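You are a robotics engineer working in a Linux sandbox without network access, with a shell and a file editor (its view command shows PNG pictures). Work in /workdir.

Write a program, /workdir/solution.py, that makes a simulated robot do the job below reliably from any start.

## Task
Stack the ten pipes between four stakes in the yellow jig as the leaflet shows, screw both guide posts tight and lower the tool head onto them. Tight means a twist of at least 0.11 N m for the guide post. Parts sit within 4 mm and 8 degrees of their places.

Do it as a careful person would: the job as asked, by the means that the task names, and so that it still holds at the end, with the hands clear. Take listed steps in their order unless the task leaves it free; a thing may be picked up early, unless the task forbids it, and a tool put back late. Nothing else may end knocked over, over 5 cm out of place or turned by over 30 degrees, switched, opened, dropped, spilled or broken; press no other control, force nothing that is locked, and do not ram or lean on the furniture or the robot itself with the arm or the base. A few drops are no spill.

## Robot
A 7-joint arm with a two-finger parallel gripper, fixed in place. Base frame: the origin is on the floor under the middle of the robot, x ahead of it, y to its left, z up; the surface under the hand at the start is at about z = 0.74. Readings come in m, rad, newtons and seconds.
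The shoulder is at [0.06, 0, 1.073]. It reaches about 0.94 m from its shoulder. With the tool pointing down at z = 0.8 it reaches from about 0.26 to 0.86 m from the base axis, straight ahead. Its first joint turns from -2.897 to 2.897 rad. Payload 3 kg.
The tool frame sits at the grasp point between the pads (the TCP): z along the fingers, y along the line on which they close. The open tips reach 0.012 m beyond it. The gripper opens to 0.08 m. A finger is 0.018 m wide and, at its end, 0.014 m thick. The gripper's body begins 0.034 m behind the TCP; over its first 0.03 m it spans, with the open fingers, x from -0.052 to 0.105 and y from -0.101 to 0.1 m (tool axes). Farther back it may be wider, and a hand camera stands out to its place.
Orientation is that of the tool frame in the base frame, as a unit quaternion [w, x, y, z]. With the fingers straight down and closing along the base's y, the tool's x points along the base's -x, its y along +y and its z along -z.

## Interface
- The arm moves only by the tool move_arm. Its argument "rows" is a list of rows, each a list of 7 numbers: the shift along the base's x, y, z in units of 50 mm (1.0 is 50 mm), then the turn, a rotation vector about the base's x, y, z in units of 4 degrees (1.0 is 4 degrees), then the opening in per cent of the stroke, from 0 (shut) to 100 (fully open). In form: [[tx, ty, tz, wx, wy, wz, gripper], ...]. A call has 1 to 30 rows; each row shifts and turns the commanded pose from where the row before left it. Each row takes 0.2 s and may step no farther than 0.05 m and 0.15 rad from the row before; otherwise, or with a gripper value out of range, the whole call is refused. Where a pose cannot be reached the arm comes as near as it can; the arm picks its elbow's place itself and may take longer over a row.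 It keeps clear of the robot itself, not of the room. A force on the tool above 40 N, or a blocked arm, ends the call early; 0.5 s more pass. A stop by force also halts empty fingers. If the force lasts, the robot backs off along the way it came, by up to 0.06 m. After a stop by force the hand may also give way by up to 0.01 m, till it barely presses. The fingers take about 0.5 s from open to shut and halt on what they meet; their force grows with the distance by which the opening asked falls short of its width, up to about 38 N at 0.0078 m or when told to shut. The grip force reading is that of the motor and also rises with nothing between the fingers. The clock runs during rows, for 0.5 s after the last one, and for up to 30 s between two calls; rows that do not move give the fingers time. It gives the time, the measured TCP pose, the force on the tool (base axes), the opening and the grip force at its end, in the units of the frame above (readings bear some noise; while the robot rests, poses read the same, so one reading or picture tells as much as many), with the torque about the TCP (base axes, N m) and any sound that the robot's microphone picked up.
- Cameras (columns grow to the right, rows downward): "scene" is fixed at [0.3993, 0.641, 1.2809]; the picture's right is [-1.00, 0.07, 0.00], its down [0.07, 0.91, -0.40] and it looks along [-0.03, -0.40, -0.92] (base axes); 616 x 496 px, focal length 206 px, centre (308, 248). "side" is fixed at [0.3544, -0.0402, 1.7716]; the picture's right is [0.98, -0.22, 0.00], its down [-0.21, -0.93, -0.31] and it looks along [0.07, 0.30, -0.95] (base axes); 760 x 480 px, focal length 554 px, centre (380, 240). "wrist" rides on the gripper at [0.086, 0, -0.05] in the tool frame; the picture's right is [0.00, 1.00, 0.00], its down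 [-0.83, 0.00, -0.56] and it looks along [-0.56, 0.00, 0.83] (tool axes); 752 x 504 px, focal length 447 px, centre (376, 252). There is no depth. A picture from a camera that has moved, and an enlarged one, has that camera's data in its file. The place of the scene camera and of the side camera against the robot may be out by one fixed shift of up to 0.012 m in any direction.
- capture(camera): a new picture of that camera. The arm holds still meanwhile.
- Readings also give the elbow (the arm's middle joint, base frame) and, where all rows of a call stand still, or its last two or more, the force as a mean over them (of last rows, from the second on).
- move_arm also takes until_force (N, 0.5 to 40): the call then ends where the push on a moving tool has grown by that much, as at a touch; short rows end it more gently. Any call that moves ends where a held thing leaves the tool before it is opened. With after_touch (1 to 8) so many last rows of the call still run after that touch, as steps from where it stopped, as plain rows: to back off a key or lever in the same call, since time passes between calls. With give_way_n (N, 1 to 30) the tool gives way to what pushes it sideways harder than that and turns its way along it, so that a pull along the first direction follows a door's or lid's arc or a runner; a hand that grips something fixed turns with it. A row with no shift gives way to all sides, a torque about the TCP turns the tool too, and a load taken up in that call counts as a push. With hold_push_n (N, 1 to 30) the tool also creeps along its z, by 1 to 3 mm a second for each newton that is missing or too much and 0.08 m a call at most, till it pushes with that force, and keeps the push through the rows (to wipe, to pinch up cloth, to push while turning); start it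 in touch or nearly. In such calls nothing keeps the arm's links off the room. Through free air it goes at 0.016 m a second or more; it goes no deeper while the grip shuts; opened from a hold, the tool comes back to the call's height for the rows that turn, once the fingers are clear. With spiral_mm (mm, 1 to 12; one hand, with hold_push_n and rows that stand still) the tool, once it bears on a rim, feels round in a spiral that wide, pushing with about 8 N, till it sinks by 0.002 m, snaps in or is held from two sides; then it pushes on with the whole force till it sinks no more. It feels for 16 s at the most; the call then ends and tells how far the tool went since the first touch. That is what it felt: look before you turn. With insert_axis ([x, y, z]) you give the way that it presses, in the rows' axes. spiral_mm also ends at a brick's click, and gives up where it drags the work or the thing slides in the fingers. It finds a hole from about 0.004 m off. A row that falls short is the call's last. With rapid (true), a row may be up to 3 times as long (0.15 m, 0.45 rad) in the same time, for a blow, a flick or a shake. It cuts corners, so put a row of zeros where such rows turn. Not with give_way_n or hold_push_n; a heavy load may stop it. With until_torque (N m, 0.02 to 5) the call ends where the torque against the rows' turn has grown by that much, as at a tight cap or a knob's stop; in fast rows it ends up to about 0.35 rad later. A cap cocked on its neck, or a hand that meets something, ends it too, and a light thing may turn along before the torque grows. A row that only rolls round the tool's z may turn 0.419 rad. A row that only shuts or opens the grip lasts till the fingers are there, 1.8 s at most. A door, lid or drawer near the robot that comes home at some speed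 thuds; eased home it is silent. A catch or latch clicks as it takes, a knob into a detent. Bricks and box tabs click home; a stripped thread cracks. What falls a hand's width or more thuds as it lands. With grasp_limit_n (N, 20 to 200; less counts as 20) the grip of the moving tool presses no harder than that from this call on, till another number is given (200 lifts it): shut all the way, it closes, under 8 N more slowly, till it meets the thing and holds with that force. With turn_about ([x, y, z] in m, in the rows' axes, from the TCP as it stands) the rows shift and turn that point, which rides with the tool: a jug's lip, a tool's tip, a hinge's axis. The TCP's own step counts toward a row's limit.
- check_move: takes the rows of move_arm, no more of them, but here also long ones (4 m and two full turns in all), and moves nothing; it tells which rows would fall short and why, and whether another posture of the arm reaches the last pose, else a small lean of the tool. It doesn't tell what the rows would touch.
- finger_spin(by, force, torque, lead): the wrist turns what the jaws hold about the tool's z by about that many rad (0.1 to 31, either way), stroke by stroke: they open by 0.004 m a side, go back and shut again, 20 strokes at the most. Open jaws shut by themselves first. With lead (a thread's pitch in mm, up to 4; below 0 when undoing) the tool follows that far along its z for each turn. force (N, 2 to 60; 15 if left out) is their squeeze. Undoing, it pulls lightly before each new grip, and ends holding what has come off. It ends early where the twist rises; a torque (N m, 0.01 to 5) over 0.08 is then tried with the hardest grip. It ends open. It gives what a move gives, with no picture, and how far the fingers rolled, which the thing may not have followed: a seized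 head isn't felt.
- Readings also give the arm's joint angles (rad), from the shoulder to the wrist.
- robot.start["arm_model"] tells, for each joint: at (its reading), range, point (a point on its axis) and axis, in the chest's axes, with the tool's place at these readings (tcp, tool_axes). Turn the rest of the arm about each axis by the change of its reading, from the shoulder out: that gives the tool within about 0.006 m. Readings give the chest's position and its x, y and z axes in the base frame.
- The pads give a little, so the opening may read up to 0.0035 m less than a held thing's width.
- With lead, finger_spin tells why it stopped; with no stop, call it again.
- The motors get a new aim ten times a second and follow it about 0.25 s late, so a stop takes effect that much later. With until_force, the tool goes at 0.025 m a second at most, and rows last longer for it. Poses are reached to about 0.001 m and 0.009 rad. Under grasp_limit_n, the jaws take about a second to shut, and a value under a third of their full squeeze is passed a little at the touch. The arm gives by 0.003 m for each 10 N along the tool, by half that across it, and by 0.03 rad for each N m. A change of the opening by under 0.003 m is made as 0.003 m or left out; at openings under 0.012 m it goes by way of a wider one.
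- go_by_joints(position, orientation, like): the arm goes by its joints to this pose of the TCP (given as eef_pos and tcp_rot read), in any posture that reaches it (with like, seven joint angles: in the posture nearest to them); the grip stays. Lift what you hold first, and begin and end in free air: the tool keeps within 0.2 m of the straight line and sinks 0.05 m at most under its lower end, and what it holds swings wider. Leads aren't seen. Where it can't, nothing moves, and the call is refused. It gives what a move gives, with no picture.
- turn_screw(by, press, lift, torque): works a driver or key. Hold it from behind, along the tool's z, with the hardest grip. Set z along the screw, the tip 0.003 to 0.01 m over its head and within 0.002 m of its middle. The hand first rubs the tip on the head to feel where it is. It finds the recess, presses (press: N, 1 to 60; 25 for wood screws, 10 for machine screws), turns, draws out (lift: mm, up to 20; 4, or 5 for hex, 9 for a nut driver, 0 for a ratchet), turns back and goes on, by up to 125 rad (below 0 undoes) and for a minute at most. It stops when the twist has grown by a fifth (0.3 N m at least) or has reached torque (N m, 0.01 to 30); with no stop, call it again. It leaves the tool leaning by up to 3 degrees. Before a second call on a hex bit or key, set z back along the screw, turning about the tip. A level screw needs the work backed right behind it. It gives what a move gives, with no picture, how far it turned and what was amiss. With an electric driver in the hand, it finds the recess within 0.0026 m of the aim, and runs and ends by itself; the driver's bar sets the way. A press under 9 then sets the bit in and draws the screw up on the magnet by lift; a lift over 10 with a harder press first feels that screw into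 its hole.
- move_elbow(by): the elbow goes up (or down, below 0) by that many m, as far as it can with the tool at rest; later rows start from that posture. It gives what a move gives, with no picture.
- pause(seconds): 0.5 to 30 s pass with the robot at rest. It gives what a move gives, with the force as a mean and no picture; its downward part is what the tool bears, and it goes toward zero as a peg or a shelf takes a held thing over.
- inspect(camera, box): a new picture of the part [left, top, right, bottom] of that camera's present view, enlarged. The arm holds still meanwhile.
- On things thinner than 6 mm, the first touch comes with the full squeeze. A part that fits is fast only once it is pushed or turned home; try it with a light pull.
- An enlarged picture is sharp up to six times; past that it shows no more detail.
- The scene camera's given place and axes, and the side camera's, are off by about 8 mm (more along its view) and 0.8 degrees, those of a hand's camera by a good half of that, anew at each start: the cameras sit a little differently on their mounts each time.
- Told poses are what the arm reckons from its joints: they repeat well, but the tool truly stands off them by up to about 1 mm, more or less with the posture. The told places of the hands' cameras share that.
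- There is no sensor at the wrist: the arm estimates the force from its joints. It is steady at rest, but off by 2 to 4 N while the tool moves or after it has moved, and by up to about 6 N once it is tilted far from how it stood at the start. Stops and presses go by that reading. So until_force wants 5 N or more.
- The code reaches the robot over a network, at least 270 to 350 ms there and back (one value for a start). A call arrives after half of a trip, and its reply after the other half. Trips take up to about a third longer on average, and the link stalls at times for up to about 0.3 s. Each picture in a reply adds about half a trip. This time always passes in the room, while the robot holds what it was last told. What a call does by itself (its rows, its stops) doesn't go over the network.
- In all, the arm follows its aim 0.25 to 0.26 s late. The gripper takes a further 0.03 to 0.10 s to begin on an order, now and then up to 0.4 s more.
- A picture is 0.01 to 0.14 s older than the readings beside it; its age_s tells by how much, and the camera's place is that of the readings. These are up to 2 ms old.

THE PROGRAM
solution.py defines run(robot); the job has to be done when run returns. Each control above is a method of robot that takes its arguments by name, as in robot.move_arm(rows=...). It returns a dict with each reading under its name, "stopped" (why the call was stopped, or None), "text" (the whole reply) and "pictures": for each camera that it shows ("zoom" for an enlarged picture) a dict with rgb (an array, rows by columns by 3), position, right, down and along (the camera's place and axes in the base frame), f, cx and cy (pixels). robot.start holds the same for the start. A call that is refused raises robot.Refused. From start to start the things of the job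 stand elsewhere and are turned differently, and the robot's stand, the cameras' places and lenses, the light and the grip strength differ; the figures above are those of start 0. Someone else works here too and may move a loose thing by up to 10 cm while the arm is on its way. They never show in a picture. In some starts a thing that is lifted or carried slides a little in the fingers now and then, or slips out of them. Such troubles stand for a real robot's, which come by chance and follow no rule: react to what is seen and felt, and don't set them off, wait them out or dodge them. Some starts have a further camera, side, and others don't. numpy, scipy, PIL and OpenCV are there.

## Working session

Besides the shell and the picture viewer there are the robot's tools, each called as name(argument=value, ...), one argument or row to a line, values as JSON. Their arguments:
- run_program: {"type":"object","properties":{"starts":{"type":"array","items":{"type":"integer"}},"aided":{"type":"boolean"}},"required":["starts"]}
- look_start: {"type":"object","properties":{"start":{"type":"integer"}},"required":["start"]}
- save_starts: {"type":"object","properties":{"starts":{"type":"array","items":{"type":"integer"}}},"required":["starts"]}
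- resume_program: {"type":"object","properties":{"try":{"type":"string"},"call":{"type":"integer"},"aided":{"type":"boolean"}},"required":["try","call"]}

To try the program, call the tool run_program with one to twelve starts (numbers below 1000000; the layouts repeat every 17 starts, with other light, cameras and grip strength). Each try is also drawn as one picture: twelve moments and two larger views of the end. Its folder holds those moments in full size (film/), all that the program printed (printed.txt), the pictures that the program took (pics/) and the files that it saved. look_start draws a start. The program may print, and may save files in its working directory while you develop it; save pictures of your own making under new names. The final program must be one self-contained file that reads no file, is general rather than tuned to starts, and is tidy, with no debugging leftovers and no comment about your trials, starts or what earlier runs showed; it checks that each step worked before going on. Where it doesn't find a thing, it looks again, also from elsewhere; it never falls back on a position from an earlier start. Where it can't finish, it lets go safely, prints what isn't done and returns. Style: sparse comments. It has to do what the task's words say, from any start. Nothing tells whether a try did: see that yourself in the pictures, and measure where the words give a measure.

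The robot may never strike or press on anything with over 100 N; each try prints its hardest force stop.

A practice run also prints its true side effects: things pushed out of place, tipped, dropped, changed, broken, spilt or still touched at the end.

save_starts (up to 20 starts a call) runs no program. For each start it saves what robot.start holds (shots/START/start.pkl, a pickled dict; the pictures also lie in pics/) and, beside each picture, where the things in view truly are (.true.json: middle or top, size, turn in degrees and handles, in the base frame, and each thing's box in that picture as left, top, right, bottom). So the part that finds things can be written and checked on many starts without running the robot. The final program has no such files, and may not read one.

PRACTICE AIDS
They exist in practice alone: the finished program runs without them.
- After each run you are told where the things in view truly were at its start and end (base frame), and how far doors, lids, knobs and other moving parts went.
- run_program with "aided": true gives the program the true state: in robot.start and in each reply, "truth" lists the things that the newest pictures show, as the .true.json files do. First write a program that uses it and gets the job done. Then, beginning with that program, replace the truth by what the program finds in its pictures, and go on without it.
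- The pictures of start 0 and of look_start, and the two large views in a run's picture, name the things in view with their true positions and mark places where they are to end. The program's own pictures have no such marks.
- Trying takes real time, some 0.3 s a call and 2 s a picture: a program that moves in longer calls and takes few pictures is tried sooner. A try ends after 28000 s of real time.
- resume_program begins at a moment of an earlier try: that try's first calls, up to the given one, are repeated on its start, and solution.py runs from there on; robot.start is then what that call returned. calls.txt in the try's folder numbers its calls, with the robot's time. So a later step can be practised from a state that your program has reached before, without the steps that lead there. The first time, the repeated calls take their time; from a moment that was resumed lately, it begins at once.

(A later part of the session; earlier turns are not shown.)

```bash
cd /workdir && cat src/c_vision.py
```

```text
# ---------------------------------------------------------------- vision

PAINT = np.array([1, 0.81, 0.23], np.float32)


def ramp(value, low, high):
    return np.clip((value - low) / (high - low), 0, 1)


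def tints(rgb):
    """How well each pixel matches each tint; rgb is balanced so that the jig has the colour PAINT."""
    r, g, b = np.moveaxis(rgb + 0.03, -1, 0)
    light, warm, rosy, sandy = (r + g + b) / 3, np.log(r / b), np.log(r / g), np.log(g / b)
    purple = rosy - sandy
    return np.stack([
        np.ones_like(r),
        ramp(sandy, 0.55, 0.8) * ramp(rosy, 0.5, 0.36),
        ramp(-warm, 0.42, 0.72) * ramp(b - r, 0.13, 0.25),
        ramp(warm, -0.1, 0) * ramp(warm, 0.45, 0.3) * ramp(light, 0.7, 0.55) * (0.5 + 0.5 * ramp(purple, 0.0, 0.08)),
        ramp(light, 0.36, 0.22) * ramp(warm, 0.62, 0.45) * ramp(warm, -0.12, 0) * ramp(purple, 0.16, 0.08),
        ramp(rosy - np.maximum(sandy, 0), 0.2, 0.45)], -1)


class Camera:
    """What is learnt about a camera: the error of its mount and its gain for each colour."""

    def __init__(self):
        self.mount, self.light = np.zeros(6), np.full(3, 190, np.float32)


class View:
    def __init__(self, picture, camera, rows=None):
        self.camera, self.rgb, self.f = camera, picture["rgb"], picture["f"]
        self.centre = np.array([picture["cx"], picture["cy"]]) - 0.5
        self.size = np.array([self.rgb.shape[1], rows or self.rgb.shape[0]])
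        axes = np.stack([picture["right"], picture["down"], picture["along"]], 1)
        self.told = pose(picture["position"], Rotation.from_matrix(axes).as_rotvec())
        smooth = cv2.GaussianBlur(self.rgb.astype(np.float32), (0, 0), 0.7) / camera.light
        self.colour, self.tints = np.sqrt(smooth + 0.02), (255 * tints(smooth)).astype(np.uint8)

    @property
    def pose(self):
        return self.told @ pose(self.camera.mount[:3], self.camera.mount[3:])

    def pixels(self, points):
        local = placed(np.linalg.inv(self.pose), points)
        return local[..., :2] * self.f / np.maximum(local[..., 2:], 1e-3) + self.centre

    def shows(self, pixels, margin=2):
        return ((pixels > margin) & (pixels < self.size - 1 - margin)).all(-1)

    def on_level(self, pixels, z):
        T = self.pose
        rays = rotated(T, np.c_[(pixels - self.centre) / self.f, np.ones(len(pixels))])
        return origin(T) + rays * (z - T[2, 3]) / np.minimum(rays[:, 2:], -1e-3)

    def colours(self, pixels):
        return cv2.remap(self.colour, pixels.astype(np.float32), None, cv2.INTER_LINEAR, None, cv2.BORDER_REPLICATE)

    def matches(self, pixels, tint):
        nearest = np.clip(np.rint(pixels), 0, self.size - 1).astype(int)
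        return self.tints[nearest[..., 1], nearest[..., 0], tint] / 255


def in_sight(view, thing, others):
    """Which of the thing's edge points the picture can show."""
    eye = origin(view.pose)
    points, _, weight, _, _ = thing.shape.outline(thing.pose, eye)
    keep = (weight > 0) & view.shows(view.pixels(points))
    way = 0.003 + 0.17 * np.linspace(0, 1, 36)[:, None] ** 1.5
    lines = points[keep, None] + unit(eye - points[keep])[:, None] * way
    keep[keep] = np.min([t.distance(lines, 0.0).min(1) for t in (thing, *others)], 0) > -4e-4
    return keep


def agreement(views, shape, poses, reach, picks=None):
    """For each pose, up to 1: how well the pictures show the shape's colours, and its edges within reach."""
    total, count = 0, 8
    for view, pick in zip(views, picks or [slice(None, None, min(len(shape.edges) // 40, 7) | 1)] * len(views)):
        if not view.shows(view.pixels(origin(poses)), -150).any():
            continue
        points, normal, weight, rim, tint = shape.outline(poses, origin(view.pose), pick)
        if not len(tint):
            continue
        pixels = view.pixels(points)
        across = view.pixels(points + normal * max(reach, 1e-4)) - pixels
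        across += unit(across) * np.maximum(2.5 - np.linalg.norm(across, axis=-1, keepdims=True), 0)
        along = across[..., ::-1] * (1, -1)
        over, beside = (np.tanh(np.linalg.norm(view.colours(pixels + way) - view.colours(pixels - way), axis=-1) / 0.12)
                        for way in (across, along))
        inner, outer = view.matches(pixels - across, tint), view.matches(pixels + across, tint)
        match = np.where(rim, inner * (1 - 0.3 * outer * (tint != PLAIN)), np.maximum(inner, outer))
        weight = weight * view.shows(pixels - across)
        total = total + (weight * match * (over - 0.8 * beside + 0.15 * (tint != PLAIN))).sum(1)
        count = count + weight.sum(1)
    return total / count + np.zeros(len(poses))


def settle(views, thing, sigma, frame, widest=0.005):
    """Moves the thing, by a random search, to the pose nearby that agrees best with the pictures."""
    rng, start = np.random.default_rng(0), np.linalg.inv(frame) @ thing.pose
    mean, spread = np.zeros(6), np.diag(np.square(sigma))
    for reach in np.geomspace(widest, 0.0015, 8):
        tries = np.r_[[mean], rng.multivariate_normal(mean, spread, 160)]
        scores = agreement(views, thing.shape, frame @ pose(tries[:, :3], tries[:, 3:]) @ start, reach)
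        best = tries[np.argsort(-scores)[:16]]
        mean, spread = best.mean(0), 0.3 * spread + 0.7 * np.cov(best.T)
    thing.pose = frame @ pose(mean[:3], mean[3:]) @ start


def edge_offsets(view, shape, T, reach, keep):
    """How far outward of each edge point the picture has its edge, in pixels (or 0.5 mm, if that is more)."""
    points, normal, weight, rim, tint = shape.outline(T, origin(view.pose), keep)
    scale = np.minimum(view.f / np.linalg.norm(points - origin(view.pose), axis=1), 2000)
    s = steps(-reach - 1.5, reach + 1.5, 0.5)
    pixels = view.pixels(points[:, None] + normal[:, None] * (s / scale[:, None])[..., None])
    colour, match = view.colours(pixels), view.matches(pixels, tint[:, None])
    slope = np.linalg.norm(colour[:, 2:] - colour[:, :-2], axis=-1)
    before, at, after = slope[:, 1:-3], slope[:, 2:-2], slope[:, 3:-1]
    tinted = np.where((rim & (tint != PLAIN))[:, None], match[:, :-6] * (1 - 0.7 * match[:, 6:]), 1)
    merit = (at >= before) * (at > after) * np.sqrt(at) * (0.15 + tinted) * np.exp(-0.5 * (s[3:-3] / reach) ** 2)
    k = np.arange(len(points)), merit.argmax(1)
    offset = s[3:-3][k[1]] + 0.25 * (before[k] - after[k]) / np.minimum(before[k] - 2 * at[k] + after[k], -1e-6)
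    found = (merit[k] > 0) & (at[k] > 0.02)
    weight = weight * view.shows(pixels[:, len(s) // 2]) * min(1, 30 / len(points))
    return points, normal * scale[:, None], rim, np.where(found, offset, 99.0), weight


def align(views, thing, sigma, frame, others=(), reaches=(6, 4, 3, 2), calibrate=False):
    """Fits the thing's edges to the pictures, with calibrate the camera's mount too, and returns the agreement.

    sigma says how far it may shift along and turn about the frame's axes. Its outline may look a bit thin or fat."""
    start, camera = np.linalg.inv(frame) @ thing.pose, views[0].camera
    prior = 1 / np.maximum(np.r_[sigma, np.repeat([0.006, 0.012], 3) * calibrate, 1], 1e-7) ** 2
    x, keeps = np.zeros(13), [in_sight(view, thing, others) for view in views]
    if not np.any(keeps):
        return 0.0
    for reach in reaches:
        rows = []
        for view, keep in zip(views, keeps):
            if keep.any():
                points, normal, rim, offset, weight = edge_offsets(view, thing.shape, thing.pose, reach, keep)
                own, cameras = (np.c_[normal @ F[:3, :3], np.cross(points - origin(F), normal) @ F[:3, :3]]
                                for F in (frame, view.pose))
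                rows.append(np.c_[own, -cameras, rim, offset - rim * x[12], weight])
        rows = np.concatenate(rows)
        J, offset, weight, step = rows[:, :13], rows[:, 13], rows[:, 14], np.zeros(13)
        for spread in np.geomspace(reach, max(0.7, reach / 5), 6):
            w = weight / (1 + ((offset - J @ step) / spread) ** 2) ** 2
            step = np.linalg.solve(J.T * w @ J + np.diag(prior), J.T @ (w * offset) - prior * x)
        x += step
        thing.pose = frame @ pose(x[:3], x[3:6]) @ start
        camera.mount = camera.mount + step[6:12] * calibrate
    return agreement(views, thing.shape, thing.pose[None], 0.002, keeps)[0]


def spread(shift, turn):
    return np.r_[shift * np.ones(3), turn * np.ones(3) * DEG]


def socket_of(part):
    return Thing(SOCKET, pose((*placed(part.pose, part.shape.low * Z)[:2], TABLE)))


def askew(T):
    """Parts mostly stand or lie level: this much agreement is taken off for a slant."""
    return 0.2 * abs(T[..., 2, 2]) * np.hypot(T[..., 0, 2], T[..., 1, 2])


def fit_at(views, kind, seed, others):
    """The best fit of a part of this kind about the seed point, and its agreement."""
    headings = pose((*seed[:2], TABLE), np.outer(steps(5, 360, 5), DEG * Z))
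    guesses = np.concatenate([shifted(kind.guesses, seed), *(headings @ lying for lying in kind.lying)])
    scores = agreement(views, kind.shape, guesses, kind.reach) - askew(guesses)
    scores[placed(guesses, kind.core)[..., 2].min(1) < TABLE - 0.03] = -1
    fits = []
    while len(fits) < 3 and all(score < kind.sure + 0.1 for score, _ in fits):
        guess = guesses[scores.argmax()]
        in_line = abs(axis(guesses, kind.long_axis) @ axis(guess, kind.long_axis)) > 0.95
        scores[in_line & (axis(guesses) @ axis(guess) > 0.8)] = -1
        part, lean, hiding = Thing(kind.shape, guess, kind), 3, others
        settle(views, part, spread(np.array([kind.reach, kind.reach, kind.slide]), kind.wobble), guess, kind.reach)
        if kind is STAKE and abs(part.pose[2, 2]) > 0.94:
            # Its foot is hidden in a socket.
            part.pose = pose((*origin(part.pose)[:2], TABLE + 0.045))
            lean, hiding = 0.3, [*others, socket_of(part)]
        score = align(views, part, spread(0.004, lean), part.pose, hiding, (8, 5, 3, 2)) - askew(part.pose)
        core = placed(part.pose, kind.core)
        free = core[:, 2].min() > TABLE and all(np.mean(o.distance(core) < 0) < 0.2 for o in others if o.kind)
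        fits.append((score * free, part))
    return max(fits, key=lambda fit: fit[0])


def clues(views, kind, points, known):
    """How much each point looks, in all pictures, like the middle of a part of this kind that isn't known yet."""
    total, count = np.zeros(len(points)), np.full(len(points), 0.5)
    for view in views:
        mask = view.tints[..., kind.tint].astype(np.float32) / 255
        for thing in known:
            if thing.kind and thing.kind.round and view.shows(view.pixels(origin(thing.pose)), -150):
                cv2.fillConvexPoly(mask, cv2.convexHull(view.pixels(placed(thing.pose, thing.kind.skin)).astype(int)), 0)
        size = int(0.6 * kind.girth * view.f * -view.pose[2, 2] / (view.pose[2, 3] - TABLE - 0.04)) | 1
        middles = cv2.blur(mask, (size, size))
        middles = cv2.blur(middles, (size, size)) - 0.6 * cv2.blur(middles, (5 * size, 5 * size))
        pixels = view.pixels(points)
        shown = view.shows(pixels)
        column, row = np.rint(pixels[shown]).astype(int).T
        total[shown] += np.sqrt(np.maximum(middles[row, column], 0))
        count += shown
    return total / count * (count > 2)


def search(views, kind, wanted, frame, half, others):
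    """Finds up to so many parts of a kind in a box of the bench."""
    cell = max(0.004, kind.girth / 6)
    points = placed(frame, grid(*(steps(-h, h, cell) for h in half), steps(kind.girth / 2, 0.2, cell)))
    found, votes = [], None
    for _ in range(2 * wanted + 8):
        known = [*others, *(part for _, part in found)]
        if votes is None:
            votes = clues(views, kind, points, known)
        points, votes = points[votes > 0.25], votes[votes > 0.25]
        if not len(points) or sum(score > kind.sure + 0.05 for score, _ in found) >= wanted:
            break
        near = np.linalg.norm(points - points[votes.argmax()], axis=1) < 0.7 * kind.girth
        score, part = fit_at(views, kind, np.average(points[near], 0, votes[near] ** 4), known)
        votes[near] = 0
        if score > kind.sure:
            found.append((score, part))
            points, votes = points[votes > 0], None
    return [part for _, part in sorted(found, key=lambda fit: -fit[0])[:wanted]]


def find_mouth(view, pipe, aside, up):
    """Shifts a pipe to where its near end shows best as a bright ring round a dark bore; returns how well, up to 1."""
    along = axis(pipe.pose)
    offsets = grid(steps(-0.02, 0.02, 0.0004), steps(-aside, aside, 0.001), steps(-up, up, 0.001))
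    shifts = offsets @ np.array([along, unit(np.cross(Z, along)), Z])
    poses, around = shifted(pipe.pose, shifts), axis(SPINS[:24], 0)
    end = np.sign(along @ (origin(view.pose) - origin(pipe.pose))) * PIPE.shape.high[2] * Z
    pixels = [view.pixels(placed(poses, end + radius * around)) for radius in (0.0148, 0.0115, 0.007)]
    ring, lip, bore = (np.log(view.colours(p).sum(-1)) for p in pixels)
    scores = (np.tanh((ring - np.maximum(lip, bore)) / 0.2) * view.shows(pixels[0])).mean(1) - 15 * abs(offsets[:, 2])
    pipe.pose = shifted(pipe.pose, np.average(shifts, 0, np.exp((scores - scores.max()) / 0.03)))
    return scores.max()


def find_in_hand(view, part, tool, width):
    """Fits a held part, which may have slid along the pads, to the picture."""
    def pinched(poses):
        pads = placed(tool, grid((-0.008, 0, 0.008), (width / 2, -width / 2), steps(-0.008, 0.011, 0.004)))
        return abs(part.shape.distance(placed(np.linalg.inv(poses), pads)).min(-1) + 0.0004) < 0.002

    seen = Thing(part.shape, part.pose)
    if part.kind is PIPE and find_mouth(view, seen, 0.001, 0.005) > 0.6:
        part.pose = seen.pose
        return
    slide, fall = grid(steps(-0.01, 0.01, 0.0005), steps(0, 0.04, 0.001)).T
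    poses = shifted(part.pose, np.outer(slide, axis(tool, 0)) - np.outer(fall, Z))
    ends = abs(part.shape.outline(part.pose, origin(view.pose))[1] @ axis(tool, 1)) < 0.8
    scores = agreement([view], part.shape, poses, 0.001, [in_sight(view, part, ()) & ends])
    # One picture can hardly tell a fall from a slide away from the camera; the likelier of the two is taken.
    unlikely = np.where(fall > 0, 0.09 + fall + 30 * abs(slide), 12 * abs(slide))
    part.pose = poses[np.argmax(scores - unlikely + pinched(poses))]
    align([view], part, spread(np.array([0.0007, 0.0007, 0.001]), np.array([0.2, 1.5, 0.2])), tool)


def find_jig(views):
    """The jig's rough pose, from the yellow that the pictures show at the level of its plate, or None."""
    cell = 0.005
    xs, ys = steps(-0.3, 1.0, cell), steps(-0.9, 0.9, cell)
    points = grid(xs, ys, [TABLE + PLATE])
    yellow = np.zeros(len(points), np.float32)
    for view in views:
        pixels = view.pixels(points)
        yellow = np.maximum(yellow, view.matches(pixels, YELLOW) * view.shows(pixels), dtype=np.float32)
    window, fits = grid(*[steps(-0.2, 0.2, cell)] * 2, [0]), []
    for yaw in steps(0, 177, 3) * DEG:
        beyond = (abs(rotated(pose(turn=-yaw * Z), window)) - JIG.high)[:, :2].max(1)
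        template = np.where(beyond < 0, 1, -0.5 * (beyond < 0.03)) / np.sum(beyond < 0)
        match = cv2.filter2D(yellow.reshape(len(xs), -1), -1, template.reshape(81, 81), borderType=cv2.BORDER_CONSTANT)
        fits.append((match.max(), pose(points[match.argmax()], yaw * Z)))
    score, T = max(fits, key=lambda fit: fit[0])
    if score > 0.25:
        return T if axis(T, 1) @ origin(T) > 0 else T @ pose(turn=np.pi * Z)
    return None
```

```bash
cd /workdir && cat src/d_arm.py src/e_plan.py
```

```text
# ---------------------------------------------------------------- the arm

UPPER_ARM, FOREARM, LONGEST_SPAN = 0.3266, 0.3928, 0.712
MIDDLE_YAW = 45 * DEG


def wrist_of(T):
    """For tool poses: the way from the shoulder to the wrist, and the level direction in which the arm reaches."""
    flange = origin(T) - 0.207 * axis(T) - SHOULDER
    out = unit(flange * (1, 1, 0))
    return flange + 0.088 * unit(np.cross(np.cross(Z, out), axis(T))), out


def polar(T):
    """Tool poses as radius, bearing, height, tilt about x and y, and yaw from the middle of the last joint's range."""
    x, y, z = np.moveaxis(origin(T) - SHOULDER * X, -1, 0)
    bearing, tilt = np.arctan2(y, x), swing(-Z, axis(T))
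    back = -axis(pose(turn=-tilt) @ T, 0)
    yaw = (np.arctan2(back[..., 1], back[..., 0]) - bearing - MIDDLE_YAW + np.pi) % (2 * np.pi) - np.pi
    return np.stack([np.hypot(x, y), bearing, z, tilt[..., 0], tilt[..., 1], yaw], -1)


def cartesian(q):
    radius, bearing, z, tilt_x, tilt_y, yaw = q.T
    point = np.c_[radius * np.cos(bearing), radius * np.sin(bearing), z] + SHOULDER * X
    return pose(point, np.c_[tilt_x, tilt_y, 0 * z]) @ pose(turn=np.outer(yaw + bearing + MIDDLE_YAW, Z)) @ DOWN


def strain(T):
    """How awkward tool poses are for the arm; infinite where they are out of its reach."""
    (wrist, out), q = wrist_of(T), polar(T)
    span, tilt, yaw = np.linalg.norm(wrist, axis=-1), np.hypot(q[..., 3], q[..., 4]), abs(q[..., 5])
    dip = np.arccos(np.clip((FOREARM ** 2 + span ** 2 - UPPER_ARM ** 2) / (2 * FOREARM * span), -1, 1))
    bend = np.arcsin(wrist[..., 2] / span) - dip + 78 * DEG - np.arctan2(dot(axis(T), out), -T[..., 2, 2])
    cost = 1.5 * tilt ** 2 + 0.05 * yaw ** 2 + 0.6 * ramp(span, 0.68, LONGEST_SPAN) ** 2 + 5 * ramp(-bend, 0.15, 0.9)
    return np.where((span > LONGEST_SPAN) | (span < 0.27) | (yaw > 150 * DEG) | (tilt > 95 * DEG), np.inf, cost)


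def eased(count):
    return (1 - np.cos(np.linspace(0, np.pi, int(np.ceil(count * np.pi / 2)) + 1)[1:, None])) / 2


def way(start, goal, height):
    """Three runs of poses: up to a height, across, and down to the goal; drawn in where the arm is too short."""
    corners, legs = polar(np.array([start, start, goal, goal])), []
    corners[1:3, 2] = height
    for a, b in zip(corners, corners[1:]):
        d = b - a
        length, turn = np.linalg.norm(d[:3] * (1, max(a[0], b[0]), 1)), np.linalg.norm([d[3], d[4], d[1] + d[5]])
        poses = cartesian(a + d * eased(max(length / 0.04, turn / 0.12, 0.1)))
        wrist, out = wrist_of(poses)
        excess = np.maximum(np.linalg.norm(wrist, axis=1, keepdims=True) - LONGEST_SPAN, 0)
        legs.append(shifted(poses, -1.1 * excess * out))
    return legs


class Arm:
    def __init__(self, robot):
        self.robot, self.reading, self.opening = robot, robot.start, 0.08
        self.aim, self.camera = self.pose, Camera()

    @property
    def pose(self):
        return pose(self.reading["eef_pos"], Rotation.from_quat(np.roll(self.reading["tcp_rot"], -1)).as_rotvec())

    def look(self):
        return View(self.robot.capture(camera="wrist")["pictures"]["wrist"], self.camera, rows=380)

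    def rows(self, poses):
        return [[*np.r_[(origin(b) - origin(a)) / 0.05, turn_between(a, b) / (4 * DEG)].tolist(),
                 min(self.opening / 0.0008, 100)] for a, b in zip([self.aim, *poses], poses)]

    def reaches(self, poses):
        """Whether the robot says that it can pass through these poses."""
        try:
            return "fall short" not in self.robot.check_move(rows=self.rows(poses))["text"]
        except self.robot.Refused:
            return False

    def order(self, control, **arguments):
        """Runs a control after which the arm stays wherever it ends; returns why it was stopped."""
        self.reading = getattr(self.robot, control)(**arguments)
        self.aim = self.pose
        return self.reading["stopped"]

    def run(self, poses, **guard):
        """One call through a few poses; returns whether it came to the last."""
        stopped = self.order("move_arm", rows=self.rows(poses), **guard)
        if stopped and (not guard or "left the tool" in stopped):
            raise Upset(stopped)
        shift, turn = origin(poses[-1]) - origin(self.aim), turn_between(self.aim, poses[-1])
        if stopped or np.linalg.norm(shift) > 0.004 or np.linalg.norm(turn) > 0.025:
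            return False
        self.aim = shifted(turned(self.aim, 0.8 * turn), 0.8 * shift)
        return True

    def line(self, goal, step):
        shift, turn = origin(goal) - origin(self.aim), turn_between(self.aim, goal)
        parts = eased(max(np.linalg.norm(shift) / step, np.linalg.norm(turn) / 0.12, 0.1))
        return [shifted(turned(self.aim, part * turn), part * shift) for part in parts]

    def follow(self, poses):
        for some in np.array_split(poses, 1 + len(poses) // 30):
            if not self.run(some):
                near = np.linalg.norm(origin(some[-1]) - origin(self.aim)) < 0.1
                if not (near and self.run(self.line(some[-1], 0.03)[:30])):
                    self.unwind(0.15)
                    raise Upset("the arm fell short")

    def move(self, goal, step=0.03):
        self.follow(self.line(goal, step))

    def feel(self, goal):
        """Goes straight and slowly till the goal or a touch; returns how far short it ended."""
        self.run(self.line(goal, 0.03), until_force=7.5)
        return np.linalg.norm(origin(goal) - origin(self.pose))

    def grip(self, opening):
        self.opening, aim = opening, self.aim
        if not self.order("move_arm", rows=self.rows([aim])):
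            self.aim = aim
        return self.reading["width"]

    def wiggle_down(self, radius):
        self.order("move_arm", rows=self.rows([self.aim] * 5), hold_push_n=9, spiral_mm=radius, insert_axis=[0, 0, -1])

    def twist(self, by, torque):
        """Screws in what is between the fingers; returns whether the torque was reached, and the angle rolled."""
        stopped = self.order("finger_spin", by=by, force=30, torque=torque, lead=1.5)
        rolled = re.search(r"fingers rolled: (\S+)", self.reading["text"])
        return "rose to the torque" in (stopped or ""), float(rolled[1]) if rolled else 0.0

    def unwind(self, rise=0.0):
        """Takes the arm, in free air, back to its plain posture if it has left that."""
        joints = self.reading["joint angles"]
        if abs(joints[2]) > 0.7 or abs(joints[4]) > 1.3:
            _, bearing, _, _, _, yaw = polar(self.pose)
            plain = [bearing, 0, 0, 2.1, 0, 1.1, -yaw - MIDDLE_YAW]
            try:
                self.order("go_by_joints", position=(origin(self.pose) + rise * Z).tolist(),
                           orientation=list(self.reading["tcp_rot"]), like=[float(a) for a in plain])
            except self.robot.Refused:
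                self.order("move_elbow", by=0.3)
# ---------------------------------------------------------------- planning

HOVER = 0.08
Hold = namedtuple("Hold", "grasp source start spot goal")


def squared(T):
    """The pose turned about its z so that its x points down, or ahead if it stands."""
    x, y, _ = rotated(T[:3, :3].T, X if abs(T[2, 2]) > 0.9 else -Z)
    return T @ pose(turn=np.arctan2(y, x) * Z)


class Spot:
    """A pose in which a part is taken or let go, depth deep in a socket or on a pin, and the pose it then rests in.

    At a snug spot there is just room for the hand, in the poses given by twins, among the parts already seated."""

    def __init__(self, kind, T, depth=0.0, rest=None, snug=False, touch=True):
        if kind.round and not snug:
            T = squared(T)
        self.kind, self.pose, self.depth, self.snug, self.touch = kind, T, depth, snug, touch
        self.rest = T if rest is None else rest
        self.twins = pose(turn=[0 * X, np.pi * X]) if snug else kind.twins
        self.body = Thing(kind.shape, self.rest, kind)
        self.part = None

    def holds(self, part):
        off, k = origin(part.pose) - origin(self.rest), self.kind.long_axis
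        if self.snug:
            off = off - axis(self.rest) * np.clip(off @ axis(self.rest), -0.02, 0.02)
        return (part.kind is self.kind and np.linalg.norm(off[:2]) < 0.006 and abs(off[2]) < 0.009
                and abs(axis(part.pose, k) @ axis(self.rest, k)) > 0.99
                and (part.kind is not HEAD or part.pose[2, 2] > 0.99))

    def error(self):
        return abs((origin(self.part.pose) - origin(self.rest)) @ axis(self.rest))

    def hand_above(self, offset):
        """The easier of the two upright tool poses along a lying pipe, moved from its middle in the tool's axes."""
        tools = self.rest @ self.twins @ DOWN @ pose(turn=-np.pi / 2 * Y) @ pose(offset)
        return tools[strain(tools).argmin()]


def gaps(points, things, room=0.0, cap=0.03):
    """The least distance from the points to the table, and to each thing near them."""
    low, high = points.reshape(-1, 3).min(0) - cap, points.reshape(-1, 3).max(0) + cap
    near = [thing for thing in things if thing.reaches_into(low, high)]
    return np.array([(d - room).min() for d in (points[..., 2] - TABLE, *(t.distance(points, cap) for t in near))])


class Stop:
    """All ways for the hand to be at a spot, by grasp and twin, with costs that are worked out when needed."""

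    def __init__(self, spot, things, arriving=True):
        self.spot, self.things, self.grasps = spot, things, spot.kind.grasps
        self.tools = (spot.pose @ spot.twins)[None] @ np.array([grasp.pose for grasp in self.grasps])[:, None]
        self.costs = strain(self.tools)
        palm = placed(self.tools, grid((0.021, -0.021), (0.101, -0.101), [-0.034]))
        self.costs[palm[..., 2].min(-1) < TABLE] = np.inf
        if arriving and (spot.depth or spot.snug):
            self.costs[[not grasp.exact for grasp in self.grasps]] = np.inf
        self.checked = ~np.isfinite(self.costs)

    def crowding(self, grasp, tool):
        points, room = hand_points(grasp.opening)
        raised = shifted(tool, np.outer((0.5, 1), (self.spot.depth + 0.02) * Z))
        around = np.r_[[tool], backed(tool, steps(0.015, HOVER, 0.02)), raised]
        if gaps(placed(tool, points), self.things, room, 0.005).min() < 0.0005 or np.isinf(strain(around)).any():
            return np.inf
        table, *others = near = gaps(placed(around, points), self.things, room, 0.012)
        return np.inf if near.min() < 0.0005 else ramp(table, 0.003, 0) + 3 * np.sum(ramp(np.array(others), 0.008, 0) ** 2)

    def settle(self, g):
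        """Finds the best twin for a grasp; returns whether that was known already."""
        known = True
        while not self.checked[g, t := self.costs[g].argmin()]:
            self.costs[g, t] += self.crowding(self.grasps[g], self.tools[g, t])
            self.checked[g, t], known = True, False
        return known

    def best(self, g):
        t = self.costs[g].argmin()
        return self.spot.pose @ self.spot.twins[t], self.tools[g, t]

    def rule_out(self, tool):
        alike = (angle(axis(self.tools), axis(tool)) < 5 * DEG) & (angle(axis(self.tools, 0), axis(tool, 0)) < 20 * DEG)
        self.costs[alike], self.checked[alike] = np.inf, True


def cheapest(stops, goals):
    """The first hop, as stop and grasp, on the cheapest way from stop 0 to one of the last so many stops."""
    grasp_costs = np.array([grasp.cost for grasp in stops[0].grasps]) + 4
    places = np.array([origin(stop.spot.pose) for stop in stops])
    distances = np.linalg.norm(places[:, None] - places, axis=-1)
    ends = np.array([stop.costs.min(1) for stop in stops])
    for _ in range(1500):
        hops = ends[:, None] + (ends + grasp_costs)
        totals, before = dijkstra(hops.min(2) + distances, indices=0, return_predecessors=True)
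        last = len(stops) - goals + totals[-goals:].argmin()
        if totals[last] > 45:
            break
        known = True
        while last:
            pair = before[last], last
            g, last = hops[pair].argmin(), pair[0]
            for k in pair:
                known &= stops[k].settle(g)
                ends[k, g] = stops[k].costs[g].min()
        if known:
            return stops[pair[1]], g
    return None


class Bench:
    """What is known to be on the bench. Its frame is the jig's, on the table."""

    def __init__(self, jig):
        self.jig, self.frame = jig, jig.pose @ pose(-PLATE * Z)
        leaflet = pose((0, 0.163, 0), -30 * DEG * X) @ pose((0, 0.05, 0.16))
        self.fixtures = [jig, Thing(Shape([box(0 * Z, (0.8, 0.1, 0.32))], 1), self.frame @ leaflet),
                         Thing(Shape([box((0, 0.44, 0.1), (1.6, 0.4, 0.2)), box((-0.8, 0, 0.1), (0.38, 0.8, 0.2))], 1),
                               self.frame)]
        self.parts, self.homes, self.seats = [], [], list(self.plan())

    def plan(self):
        """The seats in the leaflet's order."""
        on_jig = self.jig.pose
        for y, x in grid((0.045, -0.045), (0.083, -0.083)):
            yield Spot(STAKE, on_jig @ pose((x, y, 0.039)), depth=0.0205)
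        lying = pose(turn=-np.pi / 2 * X) @ pose(turn=np.pi / 2 * Z)
        for row, count in enumerate((4, 3, 2, 1)):
            for k in range(count):
                rest = np.array([((count - 1) / 2 - k) * 0.0387, 0, 0.04 + 0.0276 * row])
                # The fingers don't fit between two pipes: one is set down a little aside and rolls home,
                # and the last of a row is let go just over its place from a hand that leans outward.
                last = k > 0 and k == count - 1 and row == 0
                aside = (0, 0, 0.0085) if last else (-0.012, 0, 0.0053 if row else 0.0073) if k else (0, 0, 0)
                yield Spot(PIPE, on_jig @ pose(rest + aside, -27 * DEG * Y * last) @ lying,
                           rest=on_jig @ pose(rest) @ lying, snug=True, touch=not last)
        for x in (-0.124, 0.124):
            yield Spot(POST, on_jig @ pose((x, 0, 0.145)), depth=0.0055, rest=on_jig @ pose((x, 0, 0.1425)))
        yield Spot(HEAD, on_jig @ pose((0, 0, 0.2115), np.pi / 2 * Z), depth=0.029)

    def point(self, x, y, height=0.0):
        return placed(self.frame, np.array([x, y, height]))

    def things(self, *but):
        return [thing for thing in self.fixtures + self.parts if thing not in but]

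    def seated(self):
        return [seat.part for seat in self.seats if seat.part]

    def loose(self):
        return [part for part in self.parts if part not in self.seated()]

    def missing(self, kind):
        return kind.count - sum(part.kind is kind for part in self.parts)

    def on_table(self, part):
        T = self.frame.copy()
        T[:2, 3] = placed(part.pose, part.shape.low * Z * (part.kind is not PIPE))[:2]
        return T

    def note_holders(self):
        """Adds the racks and sockets under the parts as they were laid out."""
        for part in self.parts:
            if part.kind is PIPE and part.pose[2, 3] > TABLE + 0.025:
                self.fixtures.append(Thing(CRADLE, self.on_table(part)))
            elif part.kind in (STAKE, POST) and abs(part.pose[2, 2]) > 0.98:
                self.fixtures.append(Thing(SOCKET, self.on_table(part)))
                self.homes.append(Spot(part.kind, part.pose, depth=0.018 if part.kind is STAKE else 0.0105))

    def match(self):
        """Settles which parts are in their seats."""
        for seat in self.seats:
            seat.part = next((part for part in self.parts if seat.holds(part)), None)

    def in_the_way(self, part):
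        return gaps(placed(part.pose, part.kind.skin), [seat.body for seat in self.seats])[1:].min(initial=1) < 0.008

    def covered(self, part):
        above = placed(shifted(part.pose, np.outer((0.01, 0.02, 0.035), Z)), part.kind.skin)
        return gaps(above, [other for other in self.parts if other is not part]).min() < -0.002

    def rests(self, part, poses):
        """Free spots for the part: its kind's empty sockets, and the table between the fixtures."""
        kind, others = part.kind, [other for other in self.parts if other is not part]
        spots = [home for home in self.homes if home.kind is kind and not home.holds(part)
                 and gaps(placed(home.pose, kind.skin), others).min() > 0.004]
        keep_off, free = self.things(part) + [seat.body for seat in self.seats], []
        for x, y, yaw in grid(steps(-0.5, 0.48, 0.035), steps(-0.155, 0.125, 0.04), steps(0, 270, 90) * DEG):
            for lying in poses:
                T = self.frame @ pose((x, y, 0), yaw * Z) @ lying
                skin = placed(T, kind.skin[::2])
                if (abs(placed(np.linalg.inv(self.frame), skin)[:, :2]) < (0.52, 0.19)).all():
                    free.append((gaps(skin, keep_off, cap=0.06)[1:].min(initial=0.06), T))
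        for room, T in sorted(free, key=lambda f: -f[0]):
            if room > 0.015 and not any(np.linalg.norm(origin(T) - origin(spot.pose)) < 0.08 and
                                        np.linalg.norm(turn_between(T, spot.pose)) < 0.1 for spot in spots):
                spots.append(Spot(kind, T))
        return spots

    def stop(self, part, spot, arriving=True):
        beside = [self.jig, *self.seated()] if spot.snug else []
        return Stop(spot, self.things(part, *beside), arriving)
```

```bash
cd /workdir && cat src/f_job.py
```

```text
# ---------------------------------------------------------------- the job

TALLEST = TABLE + 0.235
TIGHT_ENOUGH, TIGHTER = 0.135, (0.17, 0.21)
THREAD = 18


class Job:
    def __init__(self, robot):
        self.arm, self.bench = Arm(robot), None
        self.tight, self.sighted, self.pushes = set(), set(), Counter()
        self.load = self.hold = self.in_hand = self.focus = None

    # ------------------------------------------------------------ getting about

    def travel(self, goal, floor=TABLE + 0.09):
        """Goes up, across at the lowest clear height, and down to the goal."""
        start, things = self.arm.aim, self.bench.things(self.load) if self.bench else []
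        points = hand_points(round(max(self.arm.opening, self.arm.reading["width"]), 3))[0]
        if self.load:
            points = np.r_[points, placed(self.in_hand, self.load.kind.skin)]
        lowest = max(start[2, 3], goal[2, 3])
        for height in steps(lowest, max(lowest, 1.25), 0.015):
            legs = way(start, goal, height)
            swept = placed(np.r_[legs[0][-1:], legs[1]], points)
            if swept[..., 2].min() > floor and gaps(swept, things, cap=0.02).min() > 0.013:
                break
        self.arm.follow(np.concatenate(legs))

    def view_of(self, target, yaw, slant, distance):
        """Looks at a point from about that side and slant, with the hand above all that can stand on the bench."""
        turn, lean, far = grid(yaw * np.array([1, 0.75, 0.5]), slant + steps(-8, 32, 8), (0, 0.04, 0.08)).T
        bearing = np.arctan2(target[1], target[0] - SHOULDER[0])
        tools = pose(target, np.outer(bearing + turn * DEG, Z)) @ DOWN @ pose(turn=np.outer(26 - lean, DEG * Y))
        tools = tools @ pose(np.outer(distance + far, (np.sin(26 * DEG), 0, -np.cos(26 * DEG))) - (0.086, 0, -0.05))
        costs = strain(tools) + abs(turn - yaw) / 30 + abs(lean - slant) / 12 + 15 * far
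        points, things = hand_points(0.08)[0], self.bench.things() if self.bench else []
        for k in np.argsort(costs)[:np.isfinite(costs).sum()]:
            hand = placed(tools[k], points)
            if hand[:, 2].min() > TALLEST and gaps(hand, things).min() > 0.02:
                self.travel(tools[k], TALLEST)
                self.arm.unwind()
                return [self.arm.look()]
        return []

    def views_around(self, target, distance):
        yaws = (-75, 0, 75) if polar(self.arm.aim)[5] + MIDDLE_YAW < 0 else (75, 0, -75)
        return [view for yaw in yaws for view in self.view_of(target, yaw, 24, distance)]

    # ------------------------------------------------------------ finding things

    def set_up(self):
        """Finds the jig, learns the hand camera's errors from it, and finds the parts."""
        guess = find_jig([View(picture, Camera()) for picture in self.arm.robot.start["pictures"].values()])
        sweep = [SHOULDER * X + (0.55 * np.cos(a), 0.55 * np.sin(a), TABLE) for a in np.array([45, 20, 70, -10, -45]) * DEG]
        for target in ([] if guess is None else [origin(guess)]) + sweep:
            if self.calibrate(target):
                break
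        else:
            raise Trouble("the yellow jig wasn't found")
        self.survey([self.bench.point(x, 0) for x in (0.31, -0.31)], self.jig_views)
        self.bench.note_holders()

    def calibrate(self, target):
        camera = self.arm.camera = Camera()
        views = self.view_of(target, 0, 16, 0.46)
        guess = find_jig(views)
        if guess is None:
            return False
        paint = views[0].rgb[views[0].tints[..., YELLOW] > 128]
        camera.light = (np.median(paint, 0) / PAINT).astype(np.float32)
        views = self.views_around(origin(guess), 0.35) + self.view_of(origin(guess), -30, 42, 0.4)
        jig = Thing(JIG, guess)
        for reaches in ((24, 16, 10, 6), (4, 3, 2, 2, 2)):
            score = align(views, jig, np.array([0.02, 0.02, 0.0003, 0, 0, 0.1]), jig.pose, (), reaches, calibrate=True)
        if score > 0.4:
            self.bench, self.jig_views = Bench(jig), views
        return score > 0.4

    def survey(self, targets, views=()):
        """Looks from all sides at these points, and then elsewhere until every part is accounted for."""
        bench, views = self.bench, list(views)
        elsewhere = [bench.point(x, y) for y in (-0.05, 0.1, -0.2) for x in (0, 0.3, -0.3, 0.5, -0.5)]
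        for k, target in enumerate([*targets, *sorted(elsewhere[:5], key=lambda p: np.linalg.norm(p - targets[0])),
                                    *elsewhere[5:]]):
            views += self.views_around(np.r_[target[:2], TABLE + 0.06], 0.44)
            if k + 1 >= len(targets):
                self.take_stock(views)
                views = views[-3:]
                if not any(bench.missing(kind) for kind in KINDS):
                    return
        if not bench.parts:
            raise Trouble("no parts were found")

    def take_stock(self, views):
        """Forgets the parts that aren't where they were, and searches the pictures for all that are missing."""
        bench = self.bench
        for part in list(bench.parts):
            seeing = [view for view in views if view.shows(view.pixels(origin(part.pose)), 30)]
            if len(seeing) > 1 and not (part in bench.seated() and bench.covered(part)):
                seen = Thing(part.shape, part.pose, part.kind)
                score = align(seeing, seen, spread(0.002, 1), seen.pose, bench.things(part))
                if score < part.kind.sure * (0.4 if part in bench.seated() else 0.85):
                    bench.parts.remove(part)
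                elif part not in bench.seated():
                    part.pose = seen.pose
        for kind in KINDS:
            if bench.missing(kind):
                bench.parts += search(views, kind, bench.missing(kind), bench.frame, (0.62, 0.26), bench.things())
        bench.match()

    def confirm(self, part, sigma):
        """Refines a part's pose by one picture from where the hand is; it has to be there."""
        score = align([self.arm.look()], part, sigma, pose(origin(part.pose)), self.bench.things(part))
        if score < 0.65 * part.kind.sure:
            self.bench.parts.remove(part)
            raise Upset(f"a {part.kind.name} isn't where it should be")

    # ------------------------------------------------------------ handling

    def plan(self, part, goals, by_way_of=()):
        """The first hop that takes the part toward one of the goals, or None."""
        bench, arm = self.bench, self.arm
        depth = max([spot.depth for spot in bench.homes + bench.seats if spot.holds(part)], default=0.0)
        stops = [bench.stop(part, Spot(part.kind, part.pose, depth), arriving=False),
                 *(bench.stop(part, spot) for spot in (*by_way_of, *goals))]
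        for _ in range(40):
            hop = cheapest(stops, len(goals))
            if hop is None:
                break
            stop, g = hop
            (start, take), (goal, leave) = stops[0].best(g), stop.best(g)
            there = [*self.waypoints(arm.aim, backed(take, HOVER)), take]
            if not arm.reaches(there):
                stops[0].rule_out(take)
            elif not arm.reaches([*there, *self.waypoints(take, leave), backed(leave, HOVER)]):
                stop.rule_out(leave)
            else:
                return Hold(part.kind.grasps[g], stops[0].spot, start, stop.spot, goal)
        return None

    @staticmethod
    def waypoints(start, goal):
        up, across, down = way(start, goal, max(start[2, 3], goal[2, 3], TABLE + 0.16) + 0.03)
        return [up[-1], *(some[-1] for some in np.array_split(across, min(4, len(across)))), down[-1]]

    def approach(self, part, grasp):
        """Brings the open fingers round the part."""
        arm = self.arm
        arm.opening, self.focus = grasp.opening, origin(part.pose)
        self.travel(backed(part.pose @ grasp.pose, HOVER))
        self.confirm(part, spread(np.array([0.002, 0.002, 0.0005]), np.array([0.2, 0.2, 1])))
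        tool = part.pose @ grasp.pose
        arm.move(backed(tool, HOVER - 0.015))
        if arm.feel(tool) > 0.003:
            raise Upset("something is in the hand's way")
        if arm.reading["stopped"]:
            arm.move(backed(arm.pose, 0.0012))

    def pick(self, part, hold):
        arm, grasp = self.arm, hold.grasp
        part.pose = hold.start
        self.approach(part, grasp)
        width = arm.grip(0)
        if not -0.005 < width - grasp.width < 0.003:
            arm.grip(grasp.opening)
            raise Upset(f"the {part.kind.name} isn't between the fingers")
        # The pads centre and square the part; it can only be off along them.
        off = np.linalg.inv(arm.pose) @ part.pose @ grasp.pose
        self.in_hand = pose(origin(off) * (1, 0, 1), turn_between(np.eye(4), off) * Y) @ np.linalg.inv(grasp.pose)
        self.load, self.hold = part, hold
        taken = arm.aim
        arm.move(shifted(taken, (hold.source.depth + 0.015) * Z), 0.015)
        if abs(arm.reading["width"] - width) > 0.002:
            arm.feel(taken)
            self.load = None
            raise Upset(f"the {part.kind.name} slid in the fingers")

    def aim_at(self, spot, goal):
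        """The tool pose that puts the held part at the goal, from a picture of the part and of the jig."""
        arm, part, jig = self.arm, self.load, Thing(JIG, self.bench.jig.pose)
        view, part.pose = arm.look(), arm.pose @ self.in_hand
        find_in_hand(view, part, arm.pose, arm.reading["width"])
        self.in_hand = np.linalg.inv(arm.pose) @ part.pose
        if spot in self.bench.seats and part.kind in (STAKE, POST):
            align([view], jig, np.array([0.001, 0.001, 0.0002, 0, 0, 0.001]), jig.pose, self.bench.parts)
        return jig.pose @ np.linalg.inv(self.bench.jig.pose) @ goal @ np.linalg.inv(self.in_hand)

    def lower(self, spot, goal):
        """Brings the held part down to the goal; returns whether it got there."""
        arm = self.arm
        self.focus = origin(goal)
        self.travel(shifted(goal @ np.linalg.inv(self.in_hand), (spot.depth + 0.018) * Z))
        for radius in (4, 8) if spot.depth else (0,):
            tool = self.aim_at(spot, goal)
            arm.move(shifted(tool, (spot.depth + 0.012) * Z))
            arm.feel(shifted(tool, -0.005 * Z * spot.touch))
            if spot.depth and arm.pose[2, 3] - tool[2, 3] > 0.0022:
                arm.wiggle_down(radius)
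            if arm.pose[2, 3] - tool[2, 3] < (spot.depth / 2 or 0.006):
                return True
            arm.move(shifted(arm.pose, (tool[2, 3] + spot.depth + 0.018 - arm.pose[2, 3]) * Z))
        return False

    def let_go(self, opening):
        self.load = None
        self.arm.grip(opening)
        self.arm.move(backed(self.arm.aim, 0.03), 0.008)
        self.arm.move(backed(self.arm.aim, HOVER - 0.03))

    def carry(self, part, hold):
        spot = hold.spot
        self.pick(part, hold)
        if not self.lower(spot, hold.goal):
            raise Upset(f"the {part.kind.name} doesn't go into its place")
        self.let_go(hold.grasp.width + 0.0047 if spot.snug else hold.grasp.opening)
        part.pose = spot.rest
        if spot.depth:
            self.confirm(part, spread(np.array([0.001, 0.001, 0.004]), 0.3))
        elif spot.snug:
            self.sight_along(spot, part)
        else:
            self.survey([origin(spot.pose)])
        self.bench.match()

    def bring(self, part, goals, detours=True):
        """Moves the part one hop toward one of the goals; returns whether there is a way."""
        if self.bench.covered(part):
            return False
        hold = self.plan(part, goals)
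        if not hold and detours:
            hold = self.plan(part, goals, self.bench.rests(part, part.kind.lying))
        if hold:
            self.carry(part, hold)
        return bool(hold)

    def set_aside(self, part):
        goals = [spot for spot in self.bench.rests(part, part.kind.lying[:1])
                 if np.linalg.norm(turn_between(spot.pose, part.pose)) > 0.2
                 or np.linalg.norm(origin(spot.pose) - origin(part.pose)) > 0.03]
        return bool(goals) and self.bring(part, goals, detours=False)

    def fill(self, seat):
        """Takes one step toward filling the seat; returns whether any was possible."""
        bench = self.bench
        strays = [part for part in bench.loose() if bench.in_the_way(part)]
        if any(part.kind is not seat.kind and self.set_aside(part) for part in strays):
            return True
        parts = [part for part in bench.loose() if part.kind is seat.kind]
        parts.sort(key=lambda part: (part not in strays, origin(part.pose) @ axis(bench.frame, 1)))
        if any(self.bring(part, [seat], detours) for detours in (False, True) for part in parts[:3]):
            return True
        for near in (*parts[:1], seat.body)[:2 * len(parts)]:
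            skin = placed(near.pose, near.kind.skin)
            others = [(other.distance(skin, 0.04).min(), other) for other in bench.loose() if other is not near]
            if any(gap < 0.04 and self.set_aside(other) for gap, other in sorted(others, key=lambda o: o[0])[:2]):
                return True
        return False

    def sight_along(self, seat, pipe):
        """Checks from above its end that a pipe lies in its seat, and measures how far along."""
        self.travel(seat.hand_above(-0.1 * Z + 0.03 * X))
        view, pipe.pose = self.arm.look(), seat.rest
        clear = find_mouth(view, pipe, 0.003, 0) > 0.5
        score = align([view], pipe, spread(np.array([0.001, 0.002, 0.0002]), 0.5), pipe.pose, self.bench.things(pipe))
        if not clear or score < 0.3 * PIPE.sure:
            self.bench.parts.remove(pipe)
            raise Upset("a pipe isn't in its seat")
        self.sighted.add(pipe)

    def square_up(self, seat):
        """Pushes a pipe that sticks out of the stack home with the shut fingertips; returns whether it could."""
        arm, bench, pipe = self.arm, self.bench, seat.part
        home = seat.hand_above(-0.011 * Z)
        out = (origin(pipe.pose) - origin(seat.rest)) @ axis(home, 0)
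        home, start = (home @ pose(np.sign(out) * beyond * X) for beyond in (0.0785, 0.085 + abs(out)))
        hand = placed(np.array([start, home]), hand_points(0)[0])
        if gaps(hand, bench.things(pipe)).min() < 0.001:
            return any(gaps(hand, [part]).min() < 0.001 and self.set_aside(part) for part in bench.loose())
        arm.opening, self.focus = 0, origin(pipe.pose)
        self.travel(backed(start, 0.06))
        if arm.feel(start) > 0.003:
            raise Upset("something is in the hand's way")
        arm.run(arm.line(home, 0.004), until_force=20)
        arm.move(start)
        arm.move(backed(start, 0.06))
        self.sight_along(seat, pipe)
        return True

    def tighten(self, seat):
        arm, post = self.arm, seat.part
        stop = self.bench.stop(post, Spot(POST, pose(origin(post.pose))), arriving=False)
        stop.settle(0)
        post.pose = stop.best(0)[0]
        self.approach(post, POST.grasps[0])
        rolled = 0.0
        for _ in range(4):
            tight, turn = arm.twist(30, TIGHT_ENOUGH)
            rolled += turn
            if tight:
                break
        # A weak grip slips before the higher twists, and then has given all it can.
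        for torque in TIGHTER:
            if not arm.twist(1, torque)[0]:
                break
        self.let_go(POST.grasps[0].opening)
        post.pose = seat.rest
        self.confirm(post, spread(np.array([0.001, 0.001, 0.004]), 0.3))
        if not tight or (rolled < 0.8 * THREAD and post.pose[2, 3] > seat.rest[2, 3]):
            raise Upset("a guide post isn't screwed home")
        self.tight.add(seat)

    def free_hand(self):
        """Puts back what the hand still holds, and draws it away."""
        arm = self.arm
        if self.load and arm.reading["width"] > self.hold.grasp.width / 2:
            back = False
            with suppress(Upset):
                arm.move(shifted(arm.aim, 0.02 * Z))
                back = self.lower(self.hold.source, self.hold.start)
            if not back and arm.reading["width"] > self.hold.grasp.width / 2:
                with suppress(Upset):
                    arm.feel(shifted(arm.aim, (TABLE + 0.02 - arm.aim[2, 3]) * Z))
        if self.load:
            self.bench.parts.remove(self.load)
        self.load = None
        arm.grip(max(arm.opening, arm.reading["width"] + 0.008))
        arm.run(arm.line(backed(arm.aim, 0.05), 0.015), until_force=15)

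    def step(self):
        """Does the next thing that is left to do; returns whether there was any."""
        bench = self.bench
        bench.match()
        self.tight = {seat for seat in self.tight if seat.part}
        for seat in bench.seats:
            if seat.kind is PIPE and seat.part and not bench.covered(seat.part):
                if seat.part not in self.sighted:
                    self.sight_along(seat, seat.part)
                    return True
                if seat.error() > 0.0022 and self.pushes[seat] < 4:
                    self.pushes[seat] += 1
                    if self.square_up(seat):
                        return True
            if seat.part and (seat.kind is not POST or seat in self.tight):
                continue
            if seat.part:
                self.tighten(seat)
            elif not self.fill(seat):
                # A stake that can't be had yet may come free as the pipes go; it still fits in afterwards.
                if seat.kind is STAKE and not all(s.part for s in bench.seats if s.kind is PIPE):
                    continue
                raise Trouble(f"no {seat.kind.name} can be brought to its place")
            return True
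        return False

    def work(self):
        """Takes step after step, looking the bench over after each upset and once more at the end."""
        upsets, pending, inspected = 0, False, False
        for _ in range(70):
            try:
                if pending:
                    pending = False
                    self.free_hand()
                    self.survey([self.focus])
                if self.step():
                    inspected = False
                elif inspected:
                    return
                else:
                    self.survey([self.bench.point(0, 0)])
                    inspected = True
            except Upset as error:
                print(f"Looking again: {error}.")
                upsets, pending = upsets + 1, True
                if upsets > 15:
                    break
        raise Trouble("too many steps went wrong")

    def withdraw(self):
        try:
            if self.load or self.arm.pose[2, 3] < TALLEST:
                self.free_hand()
            self.travel(cartesian(np.array([[0.4, polar(self.arm.aim)[1], TALLEST + 0.17, 0, 0, 0]]))[0])
        except Upset as error:
            print(f"The hand may not be clear: {error}.")

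    def left_to_do(self):
        seats = self.bench.seats if self.bench else []
        left = [f"place {count} x {kind.name}" for kind in KINDS
                if (count := kind.count - sum(seat.kind is kind and bool(seat.part) for seat in seats))]
        return left + [f"tighten {count} x guide post" for count in [POST.count - len(self.tight)] if count]


def run(robot):
    job = Job(robot)
    try:
        job.set_up()
        job.work()
    except (Trouble, Upset, robot.Refused) as error:
        print(f"Stopping: {error}.")
    job.withdraw()
    left = job.left_to_do()
    print("Not done: " + ", ".join(left) if left else "Done: the stack is built, the posts are tight, the head is on.")
```

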